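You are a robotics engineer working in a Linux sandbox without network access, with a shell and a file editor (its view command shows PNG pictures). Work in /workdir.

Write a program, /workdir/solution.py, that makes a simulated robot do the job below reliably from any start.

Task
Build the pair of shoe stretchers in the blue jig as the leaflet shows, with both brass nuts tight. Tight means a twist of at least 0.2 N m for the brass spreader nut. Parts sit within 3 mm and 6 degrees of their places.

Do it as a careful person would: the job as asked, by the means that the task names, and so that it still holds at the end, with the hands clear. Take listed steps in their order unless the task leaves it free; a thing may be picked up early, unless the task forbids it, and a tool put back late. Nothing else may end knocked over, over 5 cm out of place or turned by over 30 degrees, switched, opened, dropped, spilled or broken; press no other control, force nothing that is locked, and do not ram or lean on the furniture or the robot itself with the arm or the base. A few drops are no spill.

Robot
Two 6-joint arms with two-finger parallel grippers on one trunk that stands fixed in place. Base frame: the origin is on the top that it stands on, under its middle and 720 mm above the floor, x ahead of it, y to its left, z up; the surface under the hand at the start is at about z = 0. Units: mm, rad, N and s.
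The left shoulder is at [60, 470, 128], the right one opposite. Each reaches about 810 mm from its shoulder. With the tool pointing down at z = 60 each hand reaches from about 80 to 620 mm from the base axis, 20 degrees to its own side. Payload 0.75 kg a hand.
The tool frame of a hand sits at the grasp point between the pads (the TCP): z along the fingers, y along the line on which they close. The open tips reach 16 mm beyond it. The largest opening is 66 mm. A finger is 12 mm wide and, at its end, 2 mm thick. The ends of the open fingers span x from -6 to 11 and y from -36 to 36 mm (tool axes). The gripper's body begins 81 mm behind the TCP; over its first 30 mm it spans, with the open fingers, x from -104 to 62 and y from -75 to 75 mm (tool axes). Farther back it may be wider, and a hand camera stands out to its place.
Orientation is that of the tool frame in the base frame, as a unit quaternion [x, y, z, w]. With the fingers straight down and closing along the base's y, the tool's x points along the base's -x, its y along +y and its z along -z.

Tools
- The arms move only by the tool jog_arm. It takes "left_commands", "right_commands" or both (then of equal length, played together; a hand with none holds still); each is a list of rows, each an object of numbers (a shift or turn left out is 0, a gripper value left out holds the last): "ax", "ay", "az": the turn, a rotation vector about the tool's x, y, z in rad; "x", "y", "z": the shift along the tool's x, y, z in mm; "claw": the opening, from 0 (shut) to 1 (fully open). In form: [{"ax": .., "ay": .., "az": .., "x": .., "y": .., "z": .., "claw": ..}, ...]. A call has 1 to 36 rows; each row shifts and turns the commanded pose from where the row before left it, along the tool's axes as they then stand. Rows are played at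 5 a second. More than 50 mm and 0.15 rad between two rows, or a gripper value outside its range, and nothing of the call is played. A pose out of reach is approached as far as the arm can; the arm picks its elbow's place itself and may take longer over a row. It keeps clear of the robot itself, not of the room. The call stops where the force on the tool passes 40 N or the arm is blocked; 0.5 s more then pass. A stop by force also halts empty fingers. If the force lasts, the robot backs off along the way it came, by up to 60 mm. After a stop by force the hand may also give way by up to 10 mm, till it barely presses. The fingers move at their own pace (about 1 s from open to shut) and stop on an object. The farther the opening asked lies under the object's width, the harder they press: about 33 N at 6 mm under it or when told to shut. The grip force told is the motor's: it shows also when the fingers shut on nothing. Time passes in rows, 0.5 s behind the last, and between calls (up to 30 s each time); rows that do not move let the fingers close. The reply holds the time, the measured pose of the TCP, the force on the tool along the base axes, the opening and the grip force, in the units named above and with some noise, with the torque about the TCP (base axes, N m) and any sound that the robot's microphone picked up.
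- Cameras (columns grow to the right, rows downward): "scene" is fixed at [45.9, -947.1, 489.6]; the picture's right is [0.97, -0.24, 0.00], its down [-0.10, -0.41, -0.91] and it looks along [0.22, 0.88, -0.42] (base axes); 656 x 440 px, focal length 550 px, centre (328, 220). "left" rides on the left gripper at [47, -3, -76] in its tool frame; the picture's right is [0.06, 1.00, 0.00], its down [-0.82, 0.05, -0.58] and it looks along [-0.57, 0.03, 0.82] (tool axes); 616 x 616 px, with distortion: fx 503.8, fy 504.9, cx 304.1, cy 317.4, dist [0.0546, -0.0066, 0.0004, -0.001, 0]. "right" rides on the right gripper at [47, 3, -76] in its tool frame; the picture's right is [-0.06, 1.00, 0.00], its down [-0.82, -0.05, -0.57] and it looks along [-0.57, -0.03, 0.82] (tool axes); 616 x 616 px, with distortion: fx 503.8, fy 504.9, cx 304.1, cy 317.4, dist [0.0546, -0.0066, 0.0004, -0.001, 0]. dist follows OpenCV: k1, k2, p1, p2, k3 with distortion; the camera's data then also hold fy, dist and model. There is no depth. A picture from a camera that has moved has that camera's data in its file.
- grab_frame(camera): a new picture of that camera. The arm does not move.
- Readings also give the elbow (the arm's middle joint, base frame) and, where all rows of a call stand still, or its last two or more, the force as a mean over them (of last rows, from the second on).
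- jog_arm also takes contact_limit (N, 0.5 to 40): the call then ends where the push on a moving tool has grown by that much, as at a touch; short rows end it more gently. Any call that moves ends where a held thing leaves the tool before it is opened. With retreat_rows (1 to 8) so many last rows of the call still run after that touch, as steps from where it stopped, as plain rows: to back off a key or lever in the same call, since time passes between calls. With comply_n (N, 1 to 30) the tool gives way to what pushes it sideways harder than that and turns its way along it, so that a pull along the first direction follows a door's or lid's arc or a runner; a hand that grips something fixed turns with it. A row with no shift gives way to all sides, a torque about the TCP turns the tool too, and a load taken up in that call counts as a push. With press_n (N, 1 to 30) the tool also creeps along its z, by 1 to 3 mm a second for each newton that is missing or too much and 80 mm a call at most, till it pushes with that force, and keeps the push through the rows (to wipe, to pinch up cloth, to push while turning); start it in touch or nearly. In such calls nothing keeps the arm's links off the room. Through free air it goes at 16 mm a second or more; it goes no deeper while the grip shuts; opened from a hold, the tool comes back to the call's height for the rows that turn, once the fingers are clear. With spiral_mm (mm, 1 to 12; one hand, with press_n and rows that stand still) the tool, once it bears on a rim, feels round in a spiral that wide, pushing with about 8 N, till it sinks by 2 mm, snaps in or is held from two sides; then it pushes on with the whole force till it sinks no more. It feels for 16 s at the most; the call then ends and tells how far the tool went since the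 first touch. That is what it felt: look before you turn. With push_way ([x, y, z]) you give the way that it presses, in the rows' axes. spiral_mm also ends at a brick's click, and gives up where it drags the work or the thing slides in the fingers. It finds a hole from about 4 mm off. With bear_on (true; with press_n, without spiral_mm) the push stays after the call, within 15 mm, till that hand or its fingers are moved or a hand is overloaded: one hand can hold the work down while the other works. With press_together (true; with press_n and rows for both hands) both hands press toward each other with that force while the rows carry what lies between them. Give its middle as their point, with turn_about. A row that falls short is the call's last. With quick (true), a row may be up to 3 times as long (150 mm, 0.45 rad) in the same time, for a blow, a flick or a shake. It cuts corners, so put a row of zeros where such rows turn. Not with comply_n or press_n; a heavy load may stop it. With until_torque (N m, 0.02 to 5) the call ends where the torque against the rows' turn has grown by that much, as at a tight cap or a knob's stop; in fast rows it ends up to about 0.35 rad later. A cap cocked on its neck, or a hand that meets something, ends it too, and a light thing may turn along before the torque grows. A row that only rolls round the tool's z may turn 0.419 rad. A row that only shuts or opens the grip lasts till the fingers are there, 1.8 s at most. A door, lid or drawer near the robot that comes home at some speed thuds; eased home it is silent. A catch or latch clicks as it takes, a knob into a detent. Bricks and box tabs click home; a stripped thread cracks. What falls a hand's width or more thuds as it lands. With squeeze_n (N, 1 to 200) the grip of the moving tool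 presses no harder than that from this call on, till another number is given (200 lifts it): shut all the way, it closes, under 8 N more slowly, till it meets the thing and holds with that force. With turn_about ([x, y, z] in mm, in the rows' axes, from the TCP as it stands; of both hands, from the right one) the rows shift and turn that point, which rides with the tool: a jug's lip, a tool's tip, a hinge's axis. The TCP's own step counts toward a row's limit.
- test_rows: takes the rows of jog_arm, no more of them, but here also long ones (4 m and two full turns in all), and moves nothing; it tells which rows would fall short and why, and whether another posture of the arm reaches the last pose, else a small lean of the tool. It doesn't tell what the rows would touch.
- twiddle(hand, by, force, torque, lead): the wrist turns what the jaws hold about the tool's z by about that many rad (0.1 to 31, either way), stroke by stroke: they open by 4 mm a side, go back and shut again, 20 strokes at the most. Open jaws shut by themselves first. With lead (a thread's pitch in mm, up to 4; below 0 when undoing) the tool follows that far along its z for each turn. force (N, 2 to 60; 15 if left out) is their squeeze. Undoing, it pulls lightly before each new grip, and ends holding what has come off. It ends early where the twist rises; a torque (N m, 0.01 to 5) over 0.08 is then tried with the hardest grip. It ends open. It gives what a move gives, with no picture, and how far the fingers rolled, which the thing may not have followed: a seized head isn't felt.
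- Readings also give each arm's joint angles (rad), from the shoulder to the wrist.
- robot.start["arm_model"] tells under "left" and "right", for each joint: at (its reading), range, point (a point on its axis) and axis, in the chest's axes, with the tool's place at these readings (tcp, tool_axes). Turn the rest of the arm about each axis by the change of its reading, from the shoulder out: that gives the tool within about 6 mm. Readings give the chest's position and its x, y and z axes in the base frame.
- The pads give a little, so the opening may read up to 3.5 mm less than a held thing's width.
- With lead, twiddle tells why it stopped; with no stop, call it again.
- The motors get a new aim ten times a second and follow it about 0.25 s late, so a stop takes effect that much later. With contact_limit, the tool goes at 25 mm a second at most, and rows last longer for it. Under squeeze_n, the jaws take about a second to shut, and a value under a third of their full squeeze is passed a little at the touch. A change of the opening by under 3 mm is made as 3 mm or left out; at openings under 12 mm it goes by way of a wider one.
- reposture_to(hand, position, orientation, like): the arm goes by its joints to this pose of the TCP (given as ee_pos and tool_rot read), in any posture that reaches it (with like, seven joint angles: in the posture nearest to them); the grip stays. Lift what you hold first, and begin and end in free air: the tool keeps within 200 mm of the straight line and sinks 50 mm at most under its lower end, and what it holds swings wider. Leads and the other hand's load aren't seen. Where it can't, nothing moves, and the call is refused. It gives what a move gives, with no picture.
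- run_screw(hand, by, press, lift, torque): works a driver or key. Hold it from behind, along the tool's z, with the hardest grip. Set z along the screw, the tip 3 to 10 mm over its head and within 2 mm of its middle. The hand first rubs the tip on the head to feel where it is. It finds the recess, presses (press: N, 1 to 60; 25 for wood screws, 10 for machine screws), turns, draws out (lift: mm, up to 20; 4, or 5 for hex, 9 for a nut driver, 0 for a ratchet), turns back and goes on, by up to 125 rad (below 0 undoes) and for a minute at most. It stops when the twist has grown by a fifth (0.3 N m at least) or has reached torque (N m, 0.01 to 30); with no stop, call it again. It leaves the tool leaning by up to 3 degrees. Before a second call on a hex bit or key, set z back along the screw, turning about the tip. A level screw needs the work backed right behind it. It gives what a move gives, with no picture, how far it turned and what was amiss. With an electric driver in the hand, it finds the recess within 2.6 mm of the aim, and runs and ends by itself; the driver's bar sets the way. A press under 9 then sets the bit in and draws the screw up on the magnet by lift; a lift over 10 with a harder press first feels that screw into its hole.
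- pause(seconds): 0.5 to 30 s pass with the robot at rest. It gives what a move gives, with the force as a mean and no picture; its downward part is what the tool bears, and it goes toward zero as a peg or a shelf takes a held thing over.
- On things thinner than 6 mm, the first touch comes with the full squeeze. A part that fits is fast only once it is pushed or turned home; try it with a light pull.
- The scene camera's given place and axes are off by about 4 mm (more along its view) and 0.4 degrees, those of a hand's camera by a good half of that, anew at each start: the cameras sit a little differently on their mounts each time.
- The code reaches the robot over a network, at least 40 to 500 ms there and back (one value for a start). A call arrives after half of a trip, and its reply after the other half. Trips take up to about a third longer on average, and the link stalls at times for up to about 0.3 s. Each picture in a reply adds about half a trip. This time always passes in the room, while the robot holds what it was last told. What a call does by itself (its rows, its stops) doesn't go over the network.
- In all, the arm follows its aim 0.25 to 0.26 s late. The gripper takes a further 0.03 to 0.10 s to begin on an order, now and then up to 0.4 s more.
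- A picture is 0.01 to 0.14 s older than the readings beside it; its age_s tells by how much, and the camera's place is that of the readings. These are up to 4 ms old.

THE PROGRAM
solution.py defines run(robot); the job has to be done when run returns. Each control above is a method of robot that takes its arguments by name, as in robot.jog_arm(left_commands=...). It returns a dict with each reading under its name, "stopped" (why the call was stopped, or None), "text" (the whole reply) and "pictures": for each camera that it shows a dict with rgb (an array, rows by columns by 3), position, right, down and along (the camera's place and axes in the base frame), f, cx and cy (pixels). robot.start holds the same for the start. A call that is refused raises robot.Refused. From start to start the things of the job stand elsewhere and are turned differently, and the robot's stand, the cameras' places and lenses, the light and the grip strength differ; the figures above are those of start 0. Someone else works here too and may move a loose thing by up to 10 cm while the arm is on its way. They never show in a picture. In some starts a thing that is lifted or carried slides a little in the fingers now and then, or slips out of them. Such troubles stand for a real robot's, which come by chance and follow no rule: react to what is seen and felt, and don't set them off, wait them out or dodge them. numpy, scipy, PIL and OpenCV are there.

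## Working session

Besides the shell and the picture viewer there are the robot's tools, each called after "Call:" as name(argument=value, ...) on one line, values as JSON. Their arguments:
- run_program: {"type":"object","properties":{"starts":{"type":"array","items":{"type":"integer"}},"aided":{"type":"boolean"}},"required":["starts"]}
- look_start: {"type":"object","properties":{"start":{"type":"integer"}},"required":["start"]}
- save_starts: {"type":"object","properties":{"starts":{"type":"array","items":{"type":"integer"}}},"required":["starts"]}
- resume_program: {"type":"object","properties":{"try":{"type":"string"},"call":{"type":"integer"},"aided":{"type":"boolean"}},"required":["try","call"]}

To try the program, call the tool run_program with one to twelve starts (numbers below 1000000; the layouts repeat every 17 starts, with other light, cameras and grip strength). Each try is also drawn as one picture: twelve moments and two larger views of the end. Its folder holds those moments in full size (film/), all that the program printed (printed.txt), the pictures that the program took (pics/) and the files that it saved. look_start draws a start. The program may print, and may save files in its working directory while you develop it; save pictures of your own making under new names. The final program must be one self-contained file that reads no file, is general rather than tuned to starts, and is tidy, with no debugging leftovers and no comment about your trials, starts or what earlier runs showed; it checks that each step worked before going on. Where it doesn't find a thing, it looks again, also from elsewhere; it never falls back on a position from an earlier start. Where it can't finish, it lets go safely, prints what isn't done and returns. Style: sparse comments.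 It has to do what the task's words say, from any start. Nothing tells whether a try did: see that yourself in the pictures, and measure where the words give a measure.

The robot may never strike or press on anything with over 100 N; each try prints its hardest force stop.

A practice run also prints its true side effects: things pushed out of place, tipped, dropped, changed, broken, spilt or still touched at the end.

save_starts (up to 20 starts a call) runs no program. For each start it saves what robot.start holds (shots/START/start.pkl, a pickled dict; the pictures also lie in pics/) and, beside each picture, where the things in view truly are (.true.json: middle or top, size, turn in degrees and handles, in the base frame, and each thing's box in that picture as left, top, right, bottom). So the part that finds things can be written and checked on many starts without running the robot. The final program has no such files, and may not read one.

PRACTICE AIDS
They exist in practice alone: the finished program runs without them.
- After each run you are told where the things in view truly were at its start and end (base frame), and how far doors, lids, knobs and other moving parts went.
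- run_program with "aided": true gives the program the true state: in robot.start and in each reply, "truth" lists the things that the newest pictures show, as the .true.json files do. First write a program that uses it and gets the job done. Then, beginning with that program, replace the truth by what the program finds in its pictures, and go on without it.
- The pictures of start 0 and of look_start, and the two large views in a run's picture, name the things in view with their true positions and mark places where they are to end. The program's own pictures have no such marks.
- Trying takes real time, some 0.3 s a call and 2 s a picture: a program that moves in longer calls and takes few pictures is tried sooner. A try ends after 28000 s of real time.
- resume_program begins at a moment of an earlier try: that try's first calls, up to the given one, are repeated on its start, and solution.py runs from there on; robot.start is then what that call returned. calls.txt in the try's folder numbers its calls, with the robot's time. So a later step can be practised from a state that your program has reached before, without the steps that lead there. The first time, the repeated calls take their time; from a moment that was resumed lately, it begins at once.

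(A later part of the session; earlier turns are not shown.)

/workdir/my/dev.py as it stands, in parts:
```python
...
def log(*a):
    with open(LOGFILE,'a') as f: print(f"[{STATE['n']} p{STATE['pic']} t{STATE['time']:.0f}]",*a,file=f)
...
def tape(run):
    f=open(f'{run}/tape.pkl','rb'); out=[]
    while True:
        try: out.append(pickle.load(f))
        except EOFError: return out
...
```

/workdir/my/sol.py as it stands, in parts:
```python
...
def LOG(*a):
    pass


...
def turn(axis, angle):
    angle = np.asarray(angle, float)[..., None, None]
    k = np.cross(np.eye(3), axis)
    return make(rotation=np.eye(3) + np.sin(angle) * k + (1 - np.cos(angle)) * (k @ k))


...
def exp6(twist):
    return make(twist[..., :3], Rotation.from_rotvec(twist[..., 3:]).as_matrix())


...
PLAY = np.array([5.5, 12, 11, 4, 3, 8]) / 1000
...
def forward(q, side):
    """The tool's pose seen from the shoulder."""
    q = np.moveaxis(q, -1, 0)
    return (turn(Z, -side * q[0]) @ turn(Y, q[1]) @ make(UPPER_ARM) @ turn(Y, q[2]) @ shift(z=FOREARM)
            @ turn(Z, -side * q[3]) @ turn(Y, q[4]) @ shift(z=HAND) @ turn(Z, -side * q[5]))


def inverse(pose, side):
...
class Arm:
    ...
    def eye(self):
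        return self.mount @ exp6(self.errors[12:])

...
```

Call:
run_program(starts=[0,6,8])

```text
start 0: the program ran to its end; ended at 1365 s after 586 calls; force stops 1, the hardest at 40 N; side effects: none; picture: runs/012_start0/film.png
truly, at the start (base frame, mm): stretcher spine middle [343.0, 175.0, 39.0], turned -90.0 degrees; cedar toe half middle [363.0, -459.0, 17.0], turned -119.0 degrees; cedar toe half middle [407.0, -166.0, 27.0], turned -90.0 degrees; cedar heel block middle [233.0, -163.0, 32.0], turned -89.0 degrees; spreader wedge middle [461.0, 449.0, 13.0], turned 66.0 degrees; stretcher spine middle [424.0, 259.0, 39.0], turned -93.0 degrees; cedar toe half middle [407.0, -368.0, 27.0], turned -90.0 degrees; cedar toe half middle [407.0, -301.0, 27.0], turned -90.0 degrees; cedar heel block middle [244.0, -281.0, 32.0], turned -65.0 degrees; spreader wedge middle [349.0, 413.0, 24.0], turned 116.0 degrees; brass spreader nut middle [237.0, -342.0, 17.0], turned 92.0 degrees; stretcher jig middle [348.0, 0.0, 18.0], turned -90.0 degrees; stretcher board middle [348.0, 0.0, 11.0], turned -90.0 degrees; leaflet middle [636.0, -12.0, 133.0], turned -89.0 degrees
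truly, at the end (base frame, mm): stretcher spine middle [334.0, -55.0, 50.0], turned -90.0 degrees; cedar toe half middle [423.0, -30.0, 42.0], turned -90.0 degrees; cedar toe half middle [422.0, 30.0, 42.0], turned -90.0 degrees; cedar heel block middle [252.0, 55.0, 46.0], turned -90.0 degrees; spreader wedge middle [401.0, -56.0, 54.0], turned -90.0 degrees; stretcher spine middle [333.0, 56.0, 50.0], turned -90.0 degrees; cedar toe half middle [422.0, 82.0, 42.0], turned -91.0 degrees; cedar toe half middle [423.0, -82.0, 42.0], turned -90.0 degrees; cedar heel block middle [253.0, -54.0, 46.0], turned -91.0 degrees; spreader wedge middle [399.0, 56.0, 54.0], turned 88.0 degrees; brass spreader nut middle [400.0, 47.0, 79.0], turned -164.0 degrees; brass spreader nut middle [401.0, -56.0, 78.0], turned 78.0 degrees; stretcher jig middle [348.0, 0.0, 18.0], turned -90.0 degrees; stretcher board middle [348.0, 0.0, 11.0], turned -90.0 degrees; leaflet middle [636.0, -12.0, 133.0], turned -89.0 degrees
END time

start 6: the program ran to its end; ended at 622 s after 330 calls; force stops 0; side effects: tree toe r0 is still touched; picture: runs/012_start6/film.png
truly, at the start (base frame, mm): stretcher spine middle [343.0, 175.0, 39.0], turned -90.0 degrees; cedar toe half middle [407.0, -233.0, 27.0], turned -90.0 degrees; cedar toe half middle [407.0, -166.0, 27.0], turned -90.0 degrees; cedar heel block middle [234.0, -172.0, 32.0], turned -111.0 degrees; spreader wedge middle [465.0, 365.0, 24.0], turned -111.0 degrees; stretcher spine middle [343.0, 270.0, 39.0], turned -90.0 degrees; cedar toe half middle [407.0, -368.0, 27.0], turned -90.0 degrees; cedar toe half middle [407.0, -301.0, 27.0], turned -90.0 degrees; cedar heel block middle [207.0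, -288.0, 32.0], turned 75.0 degrees; spreader wedge middle [414.0, 376.0, 24.0], turned -89.0 degrees; brass spreader nut middle [232.0, 428.0, 12.0], turned -64.0 degrees; brass spreader nut middle [292.0, -401.0, 17.0], turned 30.0 degrees; stretcher jig middle [348.0, 0.0, 18.0], turned -90.0 degrees; stretcher board middle [348.0, 0.0, 11.0], turned -90.0 degrees; leaflet middle [618.0, 40.0, 133.0], turned -91.0 degrees
truly, at the end (base frame, mm): stretcher spine middle [333.0, -54.0, 50.0], turned -90.0 degrees; cedar toe half middle [423.0, 81.0, 42.0], turned -90.0 degrees; cedar toe half middle [418.0, 29.0, 78.0], turned -91.0 degrees; cedar heel block middle [234.0, -172.0, 32.0], turned -111.0 degrees; spreader wedge middle [465.0, 365.0, 24.0], turned -111.0 degrees; stretcher spine middle [333.0, 55.0, 50.0], turned -90.0 degrees; cedar toe half middle [423.0, -27.0, 42.0], turned -90.0 degrees; cedar toe half middle [408.0, -301.0, 27.0], turned -90.0 degrees; cedar heel block middle [208.0, -288.0, 32.0], turned 75.0 degrees; spreader wedge middle [414.0, 376.0, 24.0], turned -89.0 degrees; brass spreader nut middle [232.0, 428.0, 12.0], turned -65.0 degrees; brass spreader nut middle [292.0, -401.0, 17.0], turned 30.0 degrees; stretcher jig middle [348.0, 0.0, 18.0], turned -90.0 degrees; stretcher board middle [348.0, 0.0, 11.0], turned -90.0 degrees; leaflet middle [618.0, 40.0, 133.0], turned -91.0 degrees
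END too many troubles

start 8: the program ran to its end; ended at 1309 s after 547 calls; force stops 0; side effects: none; picture: runs/012_start8/film.png
truly, at the start (base frame, mm): stretcher spine middle [343.0, 175.0, 39.0], turned -90.0 degrees; cedar toe half middle [407.0, -233.0, 27.0], turned -90.0 degrees; cedar toe half middle [407.0, -166.0, 27.0], turned -90.0 degrees; cedar heel block middle [249.0, -150.0, 32.0], turned 167.0 degrees; spreader wedge middle [456.0, 368.0, 24.0], turned -27.0 degrees; stretcher spine middle [343.0, 270.0, 39.0], turned -90.0 degrees; cedar toe half middle [440.0, -451.0, 22.0], turned 138.0 degrees; cedar toe half middle [407.0, -301.0, 27.0], turned -90.0 degrees; cedar heel block middle [222.0, -301.0, 32.0], turned 155.0 degrees; spreader wedge middle [348.0, 365.0, 24.0], turned -90.0 degrees; brass spreader nut middle [282.0, 401.0, 17.0], turned -11.0 degrees; brass spreader nut middle [235.0, -392.0, 17.0], turned -10.0 degrees; stretcher jig middle [348.0, 0.0, 18.0], turned -90.0 degrees; stretcher board middle [348.0, 0.0, 11.0], turned -90.0 degrees; leaflet middle [640.0, -19.0, 133.0], turned -90.0 degrees
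truly, at the end (base frame, mm): stretcher spine middle [332.0, -55.0, 50.0], turned -90.0 degrees; cedar toe half middle [423.0, 81.0, 42.0], turned -91.0 degrees; cedar toe half middle [423.0, 28.0, 42.0], turned -90.0 degrees; spreader wedge middle [401.0, 55.0, 54.0], turned 89.0 degrees; cedar toe half middle [422.0, -28.0, 42.0], turned -90.0 degrees; cedar toe half middle [422.0, -81.0, 42.0], turned -90.0 degrees; cedar heel block middle [252.0, -56.0, 46.0], turned -90.0 degrees; spreader wedge middle [400.0, -54.0, 54.0], turned 90.0 degrees; brass spreader nut middle [401.0, 54.0, 79.0], turned -152.0 degrees; brass spreader nut middle [124.0, 1.0, 6.0], turned 122.0 degrees; stretcher jig middle [348.0, 0.0, 18.0], turned -90.0 degrees; stretcher board middle [348.0, 0.0, 11.0], turned -90.0 degrees
END time
```

```bash
cd /workdir/my
grep -v "^\[[0-9 pt]*\] \(cedar\|steel\|black\|brass\)" ../runs/012_start0/log.txt | sed 's/  */ /g' | cut -c1-170 | head -120
```

```text
[100 p47 t205] found [('heel block', [-105.0, -281.0, 33.0]), ('right toe half', [59.0, -167.0, 28.0]), ('left toe half', [15.0, -459.0, 18.0]), ('heel block', [-116.0, -
[100 p47 t205] plan spine 0.9 14 [(0, 0, 156), (1, 0, 156)]
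[100 p47 t205] plan spine 0.9 12 [(0, 0, 156), (1, 0, 156)]
[102 p48 t234] confirm spine 0.82 0.3 0.2 False
[104 p48 t238] settle [ 2.23 -3.66 5.62 1.98 -6.88 -9.65] [-0.77 -1.12 0.07]
[105 p48 t240] settle [ 1.18 3.43 -8.32 -6.08 6.94 12.43] [1.23 0.08 0.78]
[106 p48 t242] settle [-0.67 1.1 2.06 1.91 -0.16 -7.42] [-0.69 0.3 -1.05]
[107 p48 t245] at grip [[1.3 1.45 0.96]]
[108 p48 t246] gripped 25.3 23.8
[110 p49 t248] load 0.75 (0, 0, 0) [-0.19 -0.05 -0.32 -0.01 0.33 0.02] 25.3
[110 p49 t248] plan spine 0.0 2 [(0, 0, 0), (1, 0, 0)]
[112 p50 t252] load 0.74 (0, 0, 0) [ 0.83 -0.21 -1.03 -0.13 0.15 -0.14] 25.3
[112 p50 t252] miss [ 2.21 -0.14 19.66 2.19 1.02 21.71] slack [0.2 0.26 0.13]
[113 p50 t254] settle [-6.36 1.35 0.24 3.15 5.01 -9.45] [ 1.33 2.85 -0.07 1.32 2.45 -1.23]
[114 p50 t256] settle [ 0.88 -2.31 5.78 -8.85 -6.84 8.79] [ 1.17 0.23 -1.46 1.16 1.21 0.19]
[115 p50 t259] settle [-1.87 2.12 -2.81 0.12 1.33 -8.85] [ 0.97 1.05 -0.23 0.96 -0.24 -0.31]
[116 p50 t261] settle [ 0.16 0.78 -0.41 0.19 3.32 10.99] [-0.49 -0.75 -0.03 -0.5 1.28 -0.45]
[117 p50 t263] settle [-0.87 -6.03 8.43 2.17 -7.77 -9.03] [-0.17 1.08 0.5 -0.18 -0.34 0.76]
[118 p51 t263] load 0.71 (6, 6, 0.25) [ 0.98 0.19 -1.45 0.1 0.42 0.22] 25.3
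[118 p51 t263] miss [-1.72 1.43 2.76 -1.74 -0.93 1.9 ] slack [0.28 0.2 0.09]
[119 p51 t266] settle [-1.49 1.75 -6.85 -4.65 7.56 9.37] [ 1.6 -0.31 0.82 1.59 1.49 1.24]
[120 p51 t268] settle [ 2.51 1.8 0.78 2.38 2.87 -1.74] [-2.07 0.24 -0.58 -2.08 -0.41 -1.51]
[121 p51 t270] settle [-1.91 -1.11 -1.92 -1.62 0.45 -0.2 ] [1.43 0.13 0.81 1.43 0.37 1.32]
[122 p51 t273] settle [-1.22 -2.87 3.7 5.41 -5.37 0.42] [-0.24 -0.94 0.59 -0.24 -0.35 0.29]
[123 p51 t275] settle [ 1.71 4.19 -8.06 -4.64 6.28 -4.48] [ 0.49 0.37 -0.07 0.48 -1.01 0.35]
[124 p52 t275] load 0.72 (0, 6, 0) [-0.75 -0.07 6.67 -0.19 -2.79 -0.01] 25.3
[124 p52 t275] miss [ 2.73 0.25 -12.41 2.47 -1.09 -2.78] slack [0.11 0.24 0.09]
[125 p52 t278] settle [-1.67 1.92 2.08 5.82 -0.22 -5.04] [-0.81 0.57 -0.78 -0.81 0.22 -2.03]
[126 p52 t280] settle [ 5.25 -3.28 8.97 -8.19 -10.9 0.86] [-0.67 0.18 -2.03 -0.68 -1. -0.27]
[127 p52 t282] settle [ 0.33 5.56 -12.96 0.85 12.2 -0.02] [ 0.05 -0.66 1.31 0.05 -0.74 0.65]
[128 p52 t284] settle [-0.63 -0.55 2.83 -6.18 -0.49 2. ] [ 0.96 1.45 -1. 0.96 1.64 -0.29]
[129 p52 t286] settle [-0.79 0.45 3.33 0.81 -2.01 0.83] [-0.18 0.41 -1. -0.18 0.76 -1.31]
[130 p53 t286] load 0.72 (6, 6, 0.25) [-0.01 -0.02 0.18 0.09 -0.3 -0.03] 25.3
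[130 p53 t286] miss [-0.34 0.27 -2.01 -0.34 0.64 -1.32] slack [ 0.12 0.02 -0.02]
[131 p53 t288] down -1 [ 0.72 -0.39 2.25]
[135 p54 t293] SET spine 1 0.78 [ 0.1 0.55 2.21 0.08 0.2 -0.25]
[141 p57 t307] review spine [ -5.19 175.34 39.39] 0.77
[141 p57 t307] review spine [-15.1 55.05 51.24] 0.76
[141 p57 t307] plan spine 3.3 16 [(0, 0, 167), (1, 0, 167)]
[143 p58 t313] confirm spine 0.8 0.1 0.3 False
[145 p58 t317] settle [ 3.13 -1.28 1.6 0.39 2.9 2.95] [-1.31 0.07 -0.01]
[146 p58 t319] settle [-1.47 -0.64 -2.12 5.09 1.65 -1.91] [0.2 0.02 0.51]
[147 p58 t322] at grip [[ 0.61 -0.62 -0.15]]
[148 p58 t323] gripped 25.3 23.8
[150 p59 t325] load 0.76 (0, 0, 0) [ 0.37 -0.01 -0.38 0.47 -0.53 0.28] 25.3
[150 p59 t325] plan spine 4.2 2 [(0, 0, 0), (1, 0, 0)]
[152 p60 t328] load 0.73 (0, 0, 0) [ 0.03 -0.37 0.1 -0.95 -0.03 -0.75] 25.3
[152 p60 t328] miss [-1.98 0.73 16.15 -1.98 0.4 16.39] slack [-0.3 -0.16 0.37]
[153 p60 t331] settle [ -6.41 11.28 -20.84 3.22 8.64 -1.66] [ 3.8 -1.25 -0.22 3.79 0.59 -0.51]
[154 p60 t333] settle [-2.7 -2.78 9.11 -4.15 -6.54 7.06] [ 1.76 0.88 -1.13 1.76 1.75 -0.55]
[155 p60 t335] settle [ -2.51 9.99 -16.65 -1.65 10.04 -6.53] [ 2.25 -0.11 -0.7 2.25 0.2 -0.39]
[156 p60 t337] settle [ 0.65 2.89 3.55 0.57 -1.67 -2.76] [-0.78 0.96 -2.65 -0.78 0.26 -3.09]
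[157 p60 t340] settle [ 1.1 -8.07 -2.23 -4.04 -0.12 4.51] [ 0.6 -1.68 5.18 0.6 -1.3 6.51]
[158 p61 t340] load 0.73 (0, 0, 0) [-0.08 0.22 0.13 0.57 -0.07 0.54] 25.3
[158 p61 t340] miss [ 0.49 -2.1 5.33 0.48 -2.31 6.51] slack [-0.43 0.03 0.22]
[159 p61 t342] settle [ 0.24 3.17 1.49 -1.36 0.85 2.99] [-0.15 0.54 -2.21 -0.15 1. -2.28]
[160 p61 t344] settle [-0.25 -0.78 -2.57 3.49 3.75 -6.85] [-0.39 0.43 1.19 -0.39 -0.14 0.66]
[161 p61 t346] settle [-1.8 -1.75 -3.91 0.87 1.92 -4.81] [ 1.11 -0.03 2.12 1.11 -0.25 2.25]
[162 p61 t349] settle [-1.99 2.74 1.31 -1.05 -0.94 0.85] [ 1.07 0.77 -1.92 1.07 1.14 -1.95]
[163 p61 t351] settle [-0.36 0.05 5.98 -3.58 -5.6 3.28] [ 0.53 0.48 -1.78 0.53 0.41 -1.34]
[164 p62 t351] load 0.74 (0, 0, 0) [-0.03 0.05 0.03 0.11 0.09 0.12] 25.3
[164 p62 t351] miss [ 0.08 0.08 -1.73 0.07 -0.21 -1.01] slack [-0.15 0.12 0.29]
[165 p62 t352] down -1 [-0.41 0.03 1.48]
[169 p63 t357] SET spine -1 0.8 [-0.21 -1.22 -0.65 -0.05 -0.48 0.27]
[169 p63 t357] plan left toe half 9.6 257 [(0, 1, 487), (79, 1, 487), (79, 0, 777), (1, 0, 777)]
[169 p63 t357] plan left toe half 9.4 232 [(0, 1, 486), (37, 1, 486), (37, 0, 777), (1, 0, 777)]
[173 p64 t374] confirm left toe half 0.97 0.2 0.1 False
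[175 p64 t378] settle [-2.56 4.48 -6.38 8.03 7.18 6.27] [0.28 0.74 0.1 ]
[176 p64 t381] at grip [[ 0.14 -0.41 0.42]]
[177 p64 t382] gripped 31.3 32.8
[179 p65 t384] load 0.93 (0, 0, 0) [-0.29 0.25 0.48 -0.06 -0.14 -0.11] 31.3
[179 p65 t384] plan left toe half 9.2 198 [(0, 1, 0), (79, 1, 0), (79, 0, 778), (1, 0, 778)]
[181 p66 t392] load 0.92 (0, 0, 0) [0.02 0.01 0.01 0.03 0. 0.03] 31.3
[182 p66 t394] settle [-3.17 1.76 2.88 -1.54 -1.45 11.95] [ 2.24 -0.73 -1.89]
[183 p66 t396] settle [-2.86 3.67 -6.65 1.45 2.18 -2.68] [ 1.4 0.76 -0.07]
[184 p66 t398] put [1. 1. 1.] [1.52 0.05 0.59]
[188 p67 t402] rests 0.98 (np.float64(2.363376626348731), np.float64(0.01658974904386565))
[188 p67 t402] plan left toe half 9.6 259 [(0, 1, 487), (78, 1, 487), (78, 0, 777), (1, 0, 777)]
[188 p67 t402] plan left toe half 3.0 126 [(0, 0, 777), (1, 0, 777)]
[191 p68 t416] confirm left toe half 0.96 0.4 0.1 False
[193 p68 t420] settle [-4.09 1.5 -4.57 -0.33 1.26 -0.9 ] [ 1.75 -1.11 0.71]
[194 p68 t422] settle [ 1.44 -0.33 -0.43 1.31 0.34 5.58] [-0.72 -0.21 0.22]
[195 p68 t425] at grip [[ 0.88 -1.89 0.37]]
[196 p68 t427] gripped 31.8 32.8
[198 p69 t429] load 0.9 (0, 0, 0) [ 0.04 -0.24 -0.17 -0.07 0.17 0.01] 31.8
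[198 p69 t429] plan left toe half 1.2 2 [(0, 0, 0), (1, 0, 0)]
[200 p70 t435] load 0.89 (0, 0, 0) [-0.04 -0.05 0.03 -0.12 0.15 -0.12] 31.8
[200 p70 t435] spine 0.82 [ 0.46 0.04 0.01 -0. -0. 0.02]
[200 p70 t435] miss [ 2.32 -0.52 18.2 2.33 -0.26 17.66] slack [ 0.13 -0.01 0.13]
[201 p70 t438] settle [ 3.12 -17.02 42.83 -1.92 -24.34 2.55] [-2.93 0.7 -3.09 -2.93 0.84 -3.1 ]
[202 p70 t440] settle [ 0.76 -6.22 -15.14 1.12 11.83 0.76] [ 0.34 -0.97 7.57 0.33 -1.05 7.83]
[203 p70 t442] settle [ -0.08 -6.92 19.08 0.65 -15.48 -3.39] [-0.26 -0.06 -1.9 -0.26 -0.08 -1.83]
[204 p70 t444] settle [-0.25 4.39 -9.87 0.07 9.97 0.5 ] [-0.17 0.47 0.71 -0.17 0.43 0.58]
[205 p70 t446] settle [-1.13 1.28 0.64 -2.2 0.72 -0.72] [ 0.49 1.01 -0.89 0.49 1.02 -0.92]
[206 p71 t446] load 0.89 (0, 0, 0) [ 0.1 -0.02 -0.21 -0.27 -0. -0.03] 31.8
[206 p71 t446] spine 0.76 [ 0.07 -0.65 0.03 -0.01 -0.02 -0.13]
[206 p71 t446] miss [ 1.19 0.8 -1.46 1.2 1. -1.4 ] slack [-0.38 0.13 -0.32]
[207 p71 t449] settle [-1.08 -5.17 -2.94 0.5 2.5 -2.61] [0.69 0.08 3.52 0.68 0.01 3.68]
[208 p71 t451] settle [ 1.72 -2.25 13.22 0.74 -11.69 -2.54] [-0.91 -0.71 -2.66 -0.91 -0.79 -2.66]
[209 p71 t454] settle [ 1.14 -0.55 -4.9 -3.35 5.8 4.06] [-0.06 0.24 1.61 -0.06 0.31 1.68]
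[210 p71 t456] settle [-0.5 4.11 -7.04 0.78 4.21 -1.37] [ 0.28 -0.04 -0.13 0.28 -0.1 -0.19]
[211 p72 t456] load 0.88 (0, 0, 0) [-0.05 -0. 0.06 0.06 -0.08 -0.11] 31.8
[211 p72 t456] spine 0.77 [ 0.03 0.64 0.02 -0.01 -0.02 0.06]
[211 p72 t456] miss [-0.02 -0.87 -0.43 -0.02 -0.89 -0.56] slack [-0.11 -0.03 0.1 ]
[212 p72 t458] settle [ -0.99 7.07 -16.65 -2.87 10.48 2.25] [1.36 0.37 0.81 1.36 0.43 0.86]
[213 p72 t460] settle [ 1.14 -0.49 13.01 -2.84 -10.63 -2.64] [-0.39 0.28 -3.65 -0.39 0.21 -3.64]
[214 p72 t463] settle [ 0.18 0.19 -4.11 -3.01 4.92 1.57] [0.24 0.58 1.01 0.24 0.6 1.06]
[215 p72 t465] settle [-0.94 -4.33 11.69 0.02 -9.44 -1.23] [ 0.25 0.3 -1.14 0.26 0.35 -1.09]
[216 p72 t467] settle [ 0.04 -4.02 -9.51 -1.75 8.33 4.9 ] [ 0.63 -0.07 4.73 0.64 0.05 4.92]
[217 p73 t467] load 0.88 (0, 0, 0) [ 0.05 -0.03 -0.03 -0.13 0.09 0.02] 31.8
[217 p73 t467] spine 0.79 [-0.04 0.06 0.01 -0.01 -0.01 0.03]
[217 p73 t467] miss [ 1.25 -0.67 4.84 1.26 -0.6 5.15] slack [ 0.06 -0.09 -0.05]
[218 p73 t470] down 17.3 [ 0.16 -0.26 19.91]
[219 p73 t472] down -1 [-0.79 0.32 0.67]
[223 p74 t476] SET left toe half 1 0.94 [-0.46 -0.16 0.63 0.42 -0.05 -0.51]
[223 p74 t476] plan left toe half 6.3 248 [(0, 1, 166), (1, 1, 166)]
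[226 p75 t487] confirm left toe half 0.94 0.2 0.1 False
[228 p75 t491] settle [ 0.63 4.13 -3.3 -0.24 7.44 5.27] [ 0.04 -0.83 -0.17]
[229 p75 t494] at grip [[0.08 0.68 1.92]]
[230 p75 t495] gripped 30.8 32.8
```

```bash
cd /workdir/my && cat > lg.sh <<'EOF'
#!/bin/bash
# lg.sh run [exclude-regex]
grep -v "^\[[0-9 pt]*\] \(cedar\|steel\|black\|brass\|settle\)" /workdir/runs/$1/log.txt | grep -Ev "\] (${2:-zzzz})" | sed 's/  */ /g; s/np.float64//g' | cut -c1-${W:-170}
EOF
chmod +x lg.sh; W=900 ./lg.sh 012_start0 "plan|load|spine|at grip|gripped|confirm|miss" | tail -n +14 | cut -c1-900 | head -60; echo; ./lg.sh 012_start6 "plan|at grip" | tail -32
```

```text
[238 p77 t510] TROUBLE the right arm was stopped on its way
[248 p81 t531] review right toe half [ 59.4 -166.68 28.04] 0.89
[248 p81 t531] review left toe half [ 84.98 -35.11 83.56] 0.29
[263 p84 t570] put [1. 1. 1.] [ 0.29 -0.38 0.63]
[267 p85 t574] rests 0.96 ((0.16604979568035502), (0.0012553424455754689))
[284 p89 t614] down 17.3 [ 0.66 -0.21 17.87]
[285 p89 t616] down -1 [ 0.78 0.13 -0.01]
[289 p90 t621] SET left toe half -1 0.84 [ 0.21 0.21 2.84 -1.39 -0.08 -0.15]
[295 p93 t632] review left toe half [ 74.32 -28.31 45.15] 0.95
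[328 p99 t700] down 17.3 [ 0.37 0.54 15.29]
[329 p99 t702] down -1 [-0.11 0.86 -0.11]
[333 p100 t707] SET right toe half 1 0.75 [-0.3 0.94 1.14 -2.24 0.94 0.18]
[363 p106 t768] down 17.3 [ 0.89 0.39 21.1 ]
[364 p106 t770] down -1 [0.3 1.12 2.38]
[368 p107 t776] SET right toe half -1 0.98 [-0.19 1.16 0.27 -0.22 0.28 -0.22]
[397 p113 t834] down 17.3 [ 0.76 0.22 17.19]
[398 p113 t836] down -1 [-0.61 -0.65 0.33]
[402 p114 t840] SET heel block 1 0.76 [-0.89 -0.35 0.78 0.85 0.93 -0.21]
[431 p120 t896] down 17.3 [ 0.3 0.52 15.87]
[432 p120 t898] down -1 [0.18 1.3 1.21]
[436 p121 t904] SET heel block -1 0.84 [-0.03 1.11 1.08 -0.05 0.36 0.28]
[466 p127 t965] down 28.6 [ 0.29 -0.17 32.16]
[467 p127 t968] down -1 [-0.22 0.76 0.88]
[471 p128 t972] SET wedge 1 0.4 [ 0.14 0.13 -0.77 1.06 1.53 0.12]
[506 p137 t1042] down 28.6 [-0.23 0.05 26.92]
[507 p137 t1045] down -1 [-0.37 0.16 0.62]
[511 p138 t1050] SET wedge -1 0.46 [ 0.5 -0.18 -0.05 -0.52 -0.6 -0.2 ]
[548 p147 t1125] down [-0.39 -1.96 12.53]
[549 p147 t1148] STOPPED twiddle the grip shut on nothing
[549 p147 t1148] twiddle [ 0.58 -3.52 2.79] the grip shut on nothing time: 1147.8
left_ee_pos: [403.1, 51.2, 98.4]
left_tool_rot: [0.997, 0.07, 0.022, -0.03]
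left_ft_force: [-7.1, 8.6, 0.6]
left_mean force: [-6.42, 7.91, 0.13]
left_moment: [-0.2, -0.09, 0.0]
left_gripper_width: 11.8
left_grasp_force: 12.7
left_joint angles: [0.911, 0.742, 0.0, 0.866, -0.072, 1.56, -2.089]
left_elbow: [210.9, 275.1, 309.0]
right_ee_pos: [286.1, -323.0, 219.5]
right_tool_rot: [0.009, 1.0, 0.006, 0.003]
right_ft_force: [1.2, 0.0, 0.0]
right_mean force: [0.4, 0.43, -0.05]
right_moment: [0.04, 0.0, 0.01]
right_gripper_width: 65.8
right_grasp_force: 0.1
right_joint angles: [0.571, -0.302, 0.0, 1.916, 0.009, 1.517, 0.586]
right_elbow: [33.1, -486.8, 432.0]
chest position: [0.0, -0.2, 128.0]
chest axes: [[1.0, 0.0, 0.0], [0.0, 1.0, 0.0], [0.0, 0.0, 1.0]]
stops so far: 1, the hardest at 40 N
fingers rolled: 5.061
strokes: 2
stopped: the grip shut on nothing
[553 p148 t1153] NUT 0.1324910674507574 [ 0.17 0.54 -2.22 -0. -0.01 -0. ]
[584 p154 t1219] down [ 0.41 -0.77 6.07]
[585 p154 t1281] twiddle [ 0.63 1.21 -5.76] None time: 1280.7
left_ee_pos: [286.3, 324.8, 220.5]
left_tool_rot: [-0.007, 1.0, -0.01, 0.002]
left_ft_force: [0.6, 0.0, 1.2]

[289 p85 t554] miss [-0.23 -0.15 -0.3 -0.23 -0.1 -0.2 ] slack [ 0.12 -0.19 0.14]
[290 p85 t556] down 17.3 [ 1.34 2.72 28.63]
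[291 p85 t557] BLOCKED
[293 p86 t559] load 0.87 (0, 0, 0) [-0.03 -0. -0.01 0.05 0.09 0.05] 30.4
[293 p86 t559] spine 0.67 [ 0.15 -0.41 0.01 0. -0. -0.1 ]
[293 p86 t559] miss [-0.44 1.06 22.87 -0.44 1.14 22.92] slack [0.01 0.07 0.03]
[296 p87 t563] load 0.89 (0, 0, 0) [ 0.03 -0. -0.05 -0.06 -0.01 -0.02] 30.4
[296 p87 t563] spine 0.59 [-0.09 0.13 0. 0. 0. 0.09]
[296 p87 t563] miss [-0.24 -0.32 -0.83 -0.23 -0.14 -0.8 ] slack [ 0.3 -0. 0.18]
[297 p87 t565] down 17.3 [ 0.06 -0.18 15.94]
[298 p87 t567] down -1 [ 0.03 -0.12 2.74]
[302 p88 t571] SET left toe half -1 0.95 [ 0.96 0.15 1.93 -0.28 -0.92 -0.26]
[304 p89 t579] confirm right toe half 0.97 0.2 0.0 False
[308 p89 t586] gripped 29.6 32.8
[310 p90 t588] load 0.95 (0, 0, 0) [-0.21 0.87 -0.26 0.01 0.02 -1. ] 29.6
[312 p91 t591] load 0.92 (0, 0, 0) [ 0.01 0.01 0. -0.19 -0.14 -0.11] 29.6
[312 p91 t591] spine 0.57 [ 0.04 0.27 -0. -0. 0. 0.02]
[312 p91 t591] miss [-2.14 -0.17 18.63 -2.14 -0.18 18.45] slack [-0.09 -0.15 0.1 ]
[318 p92 t602] load 0.85 (0, 0, 0) [ 0.86 -0.01 -0.79 0.28 1.33 -0.6 ] 29.6
[318 p92 t602] spine 0.56 [ 0.16 -0.26 0.01 -0. -0.01 -0.01]
[318 p92 t602] miss [ 4.5 0.1 -1.04 4.47 0.45 0.03] slack [-0.03 0.01 0.03]
[324 p93 t612] load 0.76 (0, 0, 0) [ 1.28 0.04 -0.96 0.77 2.43 -0.57] 29.6
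[324 p93 t612] spine 0.55 [ 0.07 -0.09 -0.01 0. 0.02 -0.03]
[324 p93 t612] miss [ 1.49 -0.31 -1.74 1.41 0.43 -0.09] slack [-0.05 -0.14 0.01]
[328 p94 t619] load 0.73 (0, 0, 0) [ 1.17 -0.2 -0.95 0.72 2.01 -0.09] 29.6
[328 p94 t619] spine 0.58 [-0.31 0.06 -0. 0. 0.01 0.01]
[328 p94 t619] miss [ 2.43 -0.69 1.37 2.39 -0.48 2.86] slack [-0.09 0.01 0.05]
[329 p94 t620] down 17.3 [ 2.37 1.51 30.24]
[330 p94 t622] BLOCKED
[330 p94 t622] TROUBLE no grip takes the right toe half to its place
[330 p94 t622] END too many troubles
[330 p94 t622] cpu 55.009463697
```

```bash
cd /workdir/my && cat > t9.py <<'EOF'
from dev import *
from sol import *
def series(run,name):
    side=1 if name=='left' else -1; T=tape(run); cmd=None; out=[]; sh=None
    for i,(n,kw,d) in enumerate(T):
        if name+'_ee_pos' not in d: continue
        ang=np.delete(d[name+'_joint angles'],2)
        if sh is None: sh=np.array(d[name+'_ee_pos'])-forward(ang,side)[:3,3]
        P=forward(ang,side); P[:3,3]=d[name+'_ee_pos']-sh; q=inverse(P,side)
        if cmd is None: cmd=np.eye(4); P0=P
        rows=kw.get(name+'_commands')
        if n=='twiddle' or d.get('stopped'): break
        if rows:
            path=[]
            for r in rows: cmd=cmd@exp6(np.array([r.get(k,0.) for k in('x','y','z','ax','ay','az')])); path.append(cmd)
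            out.append((i+1,np.array(path),q,ang))
    return P0,out
if __name__=='__main__':
    run=sys.argv[1]; name=sys.argv[2]; side=1 if name=='left' else -1
    P0,out=series('../runs/'+run,name)
    from scipy.optimize import least_squares
    def lag(x):
        C=P0@exp6(x); return np.array([inverse(C@p[-1],side)-q for _,p,q,_ in out])
    def feats():
        Q=np.array([o[2] for o in out]); a2=Q[:,1]; a3=Q[:,1]+Q[:,2]; a5=a3+Q[:,4]
        return Q,np.c_[np.sin(a2+.196),np.sin(a3),np.sin(a5)]
    Q,F=feats()
    def res(x):
        L=lag(x[:6]); C=P0@exp6(x[:6]); S=[]; prev=None; s=np.zeros(6)
        for _,p,q,_ in out:
            qq=inverse(C@p,side)
            for k in qq:
                if prev is not None: s=np.clip(s+(k-prev)/PLAY,-1,1)
                prev=k
            S.append(s)
        m=np.array(S)*x[6:12]; m[:,1]+=F@x[12:15]; m[:,2]+=F[:,1:]@x[15:17]; m[:,4]+=F[:,2]*x[17]
        res.S=np.array(S); res.L=L
        return ((L-m)*1000).ravel()
    r=least_squares(res,np.r_[np.zeros(6),PLAY,np.zeros(6)],loss='soft_l1',x_scale=[1,1,1]+[.003]*15)
    print(r.x[:3],r.x[3:]*1000); R=res(r.x).reshape(-1,6); print(R.std(0))
    a,b=map(int,sys.argv[3:5])
    for o,l,s,rr in zip(out,res.L,res.S,R):
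        if a<=o[0]<=b: print(o[0],len(o[1]),'q',o[2][1:3],'lag',np.round(l*1000,1),'s',np.round(s,1))
EOF
python t9.py 012_start0 left 199 220 | sed 's/  */ /g'; python t9.py 012_start0 left 112 131 | sed 's/  */ /g' | tail -n +3
```

```text
[-1.84 0.14 -7.67] [ 16.7 -13.66 -2.44 4.27 10.79 8.87 2.35 0.54 4.34 -19.05 -5.57 -9.5 -15.74 -7.56 4.3 ]
[3. 5.07 8.85 3.36 6.21 3.98]
199 24 q [0.95 0.52] lag [ -1.2 -33.4 29.2 3.8 -24.4 -7.8] s [-1. 1. -1. 1. 1. -1.]
201 7 q [0.9 0.68] lag [ 7. -33.7 -4.8 -2.1 0.4 -8.5] s [ 1. -1. 1. -1. -1. -1.]
202 7 q [0.91 0.63] lag [ -3.3 -26.8 8.9 -2.8 -10.8 -9.2] s [-1. -1. 1. -1. -1. -1.]
203 7 q [0.91 0.66] lag [ -2.5 -22.6 -10.9 -3.4 5.1 -5.7] s [-1. -1. 1. -1. -1. -1.]
204 7 q [0.92 0.63] lag [ -2.3 -30.2 -1.8 -3.4 -4.5 -6.7] s [-1. -1. 1. -1. -1. -1.]
205 7 q [0.92 0.64] lag [ -1.4 -31.6 -2.2 -1.2 -5.3 -6. ] s [-1. -1. 1. -1. -1. -1.]
207 7 q [0.92 0.63] lag [ 8.9 -25.5 0.1 -3.9 -7.5 -3.4] s [ 1. -1. 1. -1. -1. -1.]
208 7 q [0.92 0.64] lag [ 7.3 -25.3 -13.5 -4.7 4.3 -1.2] s [ 1. -1. 1. -1. -1. -1.]
209 7 q [0.92 0.63] lag [ -3.3 -25.6 -8.7 -1. -1.4 -5.7] s [-1. -1. 1. -1. -1. -1.]
210 7 q [0.93 0.62] lag [ -2.7 -29.7 -1.6 -4.4 -5.6 -4.4] s [-1. -1. 1. -1. -1. -1.]
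212 7 q [0.92 0.62] lag [ -1.4 -37. 15.7 -1.5 -16.4 -6.8] s [-1. -1. 1. -1. -1. -1.]
213 7 q [0.92 0.65] lag [ 6.7 -36.3 2.2 -1.3 -5.6 -4.1] s [ 0.9 -1. 1. -1. -1. -1. ]
214 7 q [0.92 0.64] lag [ -3.4 -36.9 6.7 -0.1 -10.7 -6.2] s [-1. -1. 1. -1. -1. -1.]
215 7 q [0.91 0.65] lag [ -2.3 -32.6 -5.1 -2.6 -1.2 -5. ] s [-1. -1. 1. -1. -1. -1.]
216 7 q [0.91 0.63] lag [ 7.7 -30.5 3.9 -1.2 -9.3 -10. ] s [ 1. -1. 1. -1. -1. -1.]
218 6 q [0.92 0.67] lag [ 5.5 -27.2 3.1 2.8 -9. -4.7] s [ 1. -1. 1. -1. -1. -1.]
219 7 q [0.92 0.73] lag [ -2.4 1.6 -10.3 -5. -4. -3.8] s [-1. 1. 1. -1. -1. -1.]
220 1 q [0.93 0.73] lag [-2.5 -5.9 -9.7 0. -3. -3.8] s [-1. 1. 1. -1. -1. -1.]
113 7 q [0.63 1.24] lag [ -4. -11.5 -4.5 0.5 0.3 -0.4] s [-1. 1. 1. 1. -1. -1.]
114 7 q [0.62 1.24] lag [ 1. -9.1 -10.3 1.1 7.2 3.5] s [ 0.9 1. 1. -1. -1. 1. ]
115 7 q [0.63 1.23] lag [ -7.6 -11.2 -7.7 2.2 6. -0.4] s [-1. 1. 1. 1. -1. -1.]
116 7 q [0.63 1.24] lag [ 1.5 -11.9 -7.4 1.8 2.7 1.1] s [ 1. 1. 1. 0.9 -1. 1. ]
117 7 q [0.62 1.24] lag [ 2.5 -5.9 -15.8 -0.2 10.5 -1.3] s [ 1. 1. 1. 0.9 -1. -1. ]
119 7 q [0.63 1.23] lag [ 4.1 -7.5 -9.2 -1.2 3.1 3.1] s [ 1. 1. 1. -0.9 -1. 1. ]
120 7 q [0.63 1.24] lag [ 1.7 -9.4 -9.8 2.7 0.2 4.9] s [ 1. 1. 1. 1. -1. 1.]
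121 7 q [0.63 1.23] lag [-5.1 -8.2 -8. -1.6 -0.2 4.9] s [-1. 1. 1. -1. -1. 1.]
122 7 q [0.63 1.24] lag [ 5.5 -5.4 -11.6 -0.8 5.1 4.4] s [ 1. 1. 1. 1. -1. 1.]
123 7 q [0.63 1.23] lag [ 4. -9.6 -3.6 0.6 -1.1 9.5] s [ 1. 1. 1. -1. -1. 1.]
125 7 q [0.64 1.2 ] lag [ -3.9 -11.5 -5.7 0.2 -1. -1.2] s [-1. 1. 1. 1. -1. -1.]
126 7 q [0.64 1.21] lag [ 2. -8. -14.8 -0.3 10.1 -1.5] s [ 0.9 1. 1. -0.9 -1. -1. ]
127 7 q [0.64 1.18] lag [ -4.7 -13.6 -1.8 2.2 -2.2 -1.5] s [-1. 1. 1. 1. -1. -1.]
128 7 q [0.64 1.2 ] lag [ -3.7 -13.1 -4.5 0.6 -1.7 -3. ] s [-1. 1. 1. -0.9 -1. -1. ]
129 7 q [0.64 1.2 ] lag [ -3.6 -13.6 -7.9 2.1 0.3 -3.6] s [-1. 1. 1. 1. -1. -1.]
131 2 q [0.64 1.21] lag [ -3.3 -5.1 -11.9 4.5 6.1 -0.1] s [-1. 1. 1. 1. -1. -1.]
```

```bash
cd /workdir/my && sed -n '200,202p' ../runs/012_start0/calls.txt | cut -c1-400; cat > t10.py <<'EOF'
from t9 import *
P0,out=series('../runs/012_start0','left'); C=P0@exp6(np.array([-1.84,0.14,-7.67,.0167,-.01366,-.00244]))
for a,b in((113,130),(201,217)):
  ref=None
  for n,p,q,ang in out:
    if a<=n<=b:
        c=C@p[-1]; m=forward(q,1); R=turn(Z,q[0])[:3,:3]
        if ref is None: ref=c
        f=lambda A,B:np.r_[R@(A[:3,3]-B[:3,3]),1000*R@Rotation.from_matrix(A[:3,:3]@B[:3,:3].T).as_rotvec()]
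        print(n,'cmd',f(c,ref).round(1),'meas-cmd',f(m,c).round(1),'last',f(c,C@p[-2]).round(1)[:3],'dq',((ang-q)*1000).round(0))
EOF
python t10.py | sed 's/  */ /g'
```

```text
200 435.3 s grab_frame
201 437.6 s jog_arm
202 439.8 s jog_arm
113 cmd [0. 0. 0. 0. 0. 0.] meas-cmd [-2. -1.9 -7.2 0.5 15.7 -3.7] last [ 0. -0. -3.] dq [ 0. -1. 1. 0. 1. -0.]
114 cmd [ 1.4 -4.1 0.9 10.9 -7.8 6.5] meas-cmd [-2.2 0.7 -7.6 0.9 12.5 -3.3] last [ 0. -0. -3.] dq [-0. -2. 1. 0. 1. -0.]
115 cmd [ 1.3 -0.2 1.2 1.3 -3.2 -0.5] meas-cmd [-1.7 -3.5 -7.9 2. 12.9 -8.2] last [ 0. -0. -3.] dq [-0. -1. -1. 0. 3. -1.]
116 cmd [ 1.1 -5.8 1.5 1.7 -5. 9.5] meas-cmd [-2.4 1.1 -8.2 1.7 16.6 -0.2] last [ 0. -0. -3.] dq [-1. -1. 1. -0. -0. -1.]
117 cmd [ 1.7 -5.8 1.8 1.6 -7.4 -13.1] meas-cmd [-2.8 1.2 -7.5 -0.3 11.1 3.3] last [ 0. -0. -3.] dq [-0. -1. 1. -0. -0. -0.]
119 cmd [ 3. -4. -0. 16.1 -6.6 10.8] meas-cmd [-2.6 1.9 -6.5 -1.2 13.8 1.2] last [ 0. -0. -3.] dq [-1. -1. 0. 0. 1. -1.]
120 cmd [ 2.7 -6.9 -1.3 5.5 -8.3 2.4] meas-cmd [-3.5 1.4 -7.6 2.6 19.3 -3.9] last [ 0. -0. -3.] dq [-1. -1. 1. -0. -0. -1.]
121 cmd [ 3.5 0.4 -0. 13.3 -13.9 12.8] meas-cmd [-2.8 -2.9 -6.5 -1.5 16.8 -9.5] last [ 0. -0. -3.] dq [-1. -1. 2. -0. -1. -0.]
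122 cmd [ 3. -6.9 -1.2 5.7 -11.3 3.8] meas-cmd [-2.7 2.7 -6.1 -0.8 12.1 1. ] last [ 0. -0. -3.] dq [-1. -2. 4. -0. -2. -1.]
123 cmd [ 2.9 -5.9 -1.5 14.2 -6.9 0.5] meas-cmd [-2. 2.2 -5.9 0.6 14.9 -5.6] last [ 0. -0. -3.] dq [-0. -2. 1. 0. 0. -0.]
125 cmd [ 1.1 -2.6 4.6 -37.1 18.2 4.8] meas-cmd [-2.6 -1.9 -7.5 0.2 18.1 -2.7] last [ 0. -0. -3.] dq [-0. -2. 3. -0. -1. -0.]
126 cmd [ 1.9 -6.3 6.2 -22.9 14.4 -5.9] meas-cmd [-2.6 0.9 -8.4 -0.4 12.7 3.3] last [ 0. 0. -3.] dq [-0. -2. 3. -0. -1. -0.]
127 cmd [ 1.8 -2.6 7.1 -34.1 19.5 7.9] meas-cmd [-1.8 -2. -7.5 2.2 17.6 -3.7] last [ 0. -0. -3.] dq [-1. -3. 2. -0. 1. -1.]
128 cmd [ 1.1 -1. 6.2 -25.8 14.8 6. ] meas-cmd [-2.5 -1.8 -8. 0.7 19.3 -0.8] last [ 0. -0. -3.] dq [-1. -2. 2. -0. -0. -0.]
129 cmd [ 1.7 -2.6 6.7 -34. 13. 6.2] meas-cmd [-3. -1.4 -9.2 2. 21.1 -0.4] last [ 0. -0. -3.] dq [-0. -1. 2. -0. -1. -0.]
201 cmd [0. 0. 0. 0. 0. 0.] meas-cmd [ -2.3 3.3 -19.1 -0.3 39.2 15.3] last [ 0.1 0.1 -2.6] dq [-2. 1. -2. -0. 1. -1.]
202 cmd [ 2.9 6.4 3.2 -2.7 -2. 7. ] meas-cmd [ -1.7 -2.3 -11.5 -1. 29.7 4. ] last [ 0.1 0.1 -2.6] dq [-1. -3. 6. -0. -3. -2.]
203 cmd [ 2.4 6.6 -2.9 -1.8 4.4 7.8] meas-cmd [ -2.2 -2. -15. -2.3 29.2 3.7] last [ 0.1 0.1 -2.6] dq [-0. 3. -9. 0. 7. 1.]
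204 cmd [ 2.7 6.8 0.9 -0.6 4.4 8.6] meas-cmd [ -2.7 -1.9 -16.3 -2.1 37.3 3.5] last [ 0.1 0.1 -2.6] dq [-1. -1. 3. -0. -1. -1.]
205 cmd [ 3.1 6.7 0.3 -0.6 -0.1 9.4] meas-cmd [ -3. -1. -17.2 -0.1 39.9 3.7] last [ 0.1 0.1 -2.6] dq [-0. -0. -1. -0. 1. -0.]
207 cmd [ 3.1 0.4 0.3 2.2 2.1 -4.5] meas-cmd [ -2.4 4. -13.2 -3.1 33.3 11.1] last [ 0.1 0.1 -3.3] dq [ 0. -0. -3. 0. 3. 0.]
208 cmd [ 2.9 -0.2 -2.1 3.1 5.7 -3.1] meas-cmd [ -2.7 2.9 -17.1 -4.3 34.7 8.9] last [ 0. 0.1 -3.3] dq [-1. 1. -2. -0. 1. -1.]
209 cmd [3.2 5.9 1. 4. 5.8 8.6] meas-cmd [ -3.1 -2. -15.8 0.1 36.3 2. ] last [ 0. 0.1 -3.3] dq [-0. -1. 1. -0. -0. -0.]
210 cmd [ 3.5 6.3 -0.8 2.4 5. 6.4] meas-cmd [ -2.9 -2.3 -15.9 -3.5 37.4 0.6] last [ 0. 0.1 -3.3] dq [-1. -3. 4. -0. -1. -1.]
212 cmd [ 3.1 6.6 -0.1 4. -0.1 6.1] meas-cmd [ -2.1 -1. -15. -0.1 38.5 3.1] last [ 0.1 0.1 -2.6] dq [-1. -3. 3. -0. -1. -1.]
213 cmd [ 2.1 1. -1.1 3.3 -1.2 -5. ] meas-cmd [ -2.3 3.4 -18.5 -0.3 40.2 10. ] last [ 0.1 0.1 -2.6] dq [-1. -2. 3. -0. -1. -2.]
214 cmd [ 2.7 6.9 2.6 2.8 -3.1 6.9] meas-cmd [ -2.6 -1.8 -17.5 1.1 41.6 1.3] last [ 0.1 0.1 -2.6] dq [-0. -3. 5. -0. -2. -1.]
215 cmd [ 2.9 6.7 1.5 1.9 -4.3 5.9] meas-cmd [ -2.7 -1.7 -18.6 -1.6 39.5 2.3] last [ 0.1 0.1 -2.6] dq [-1. -0. -3. -0. 3. -1.]
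216 cmd [ 2.8 1. 3.8 2.5 -4.4 -5.2] meas-cmd [ -2.2 3.9 -14.8 0.9 37. 16.2] last [ 0.1 0.1 -2.6] dq [-2. 2. -4. -0. 2. -2.]
```

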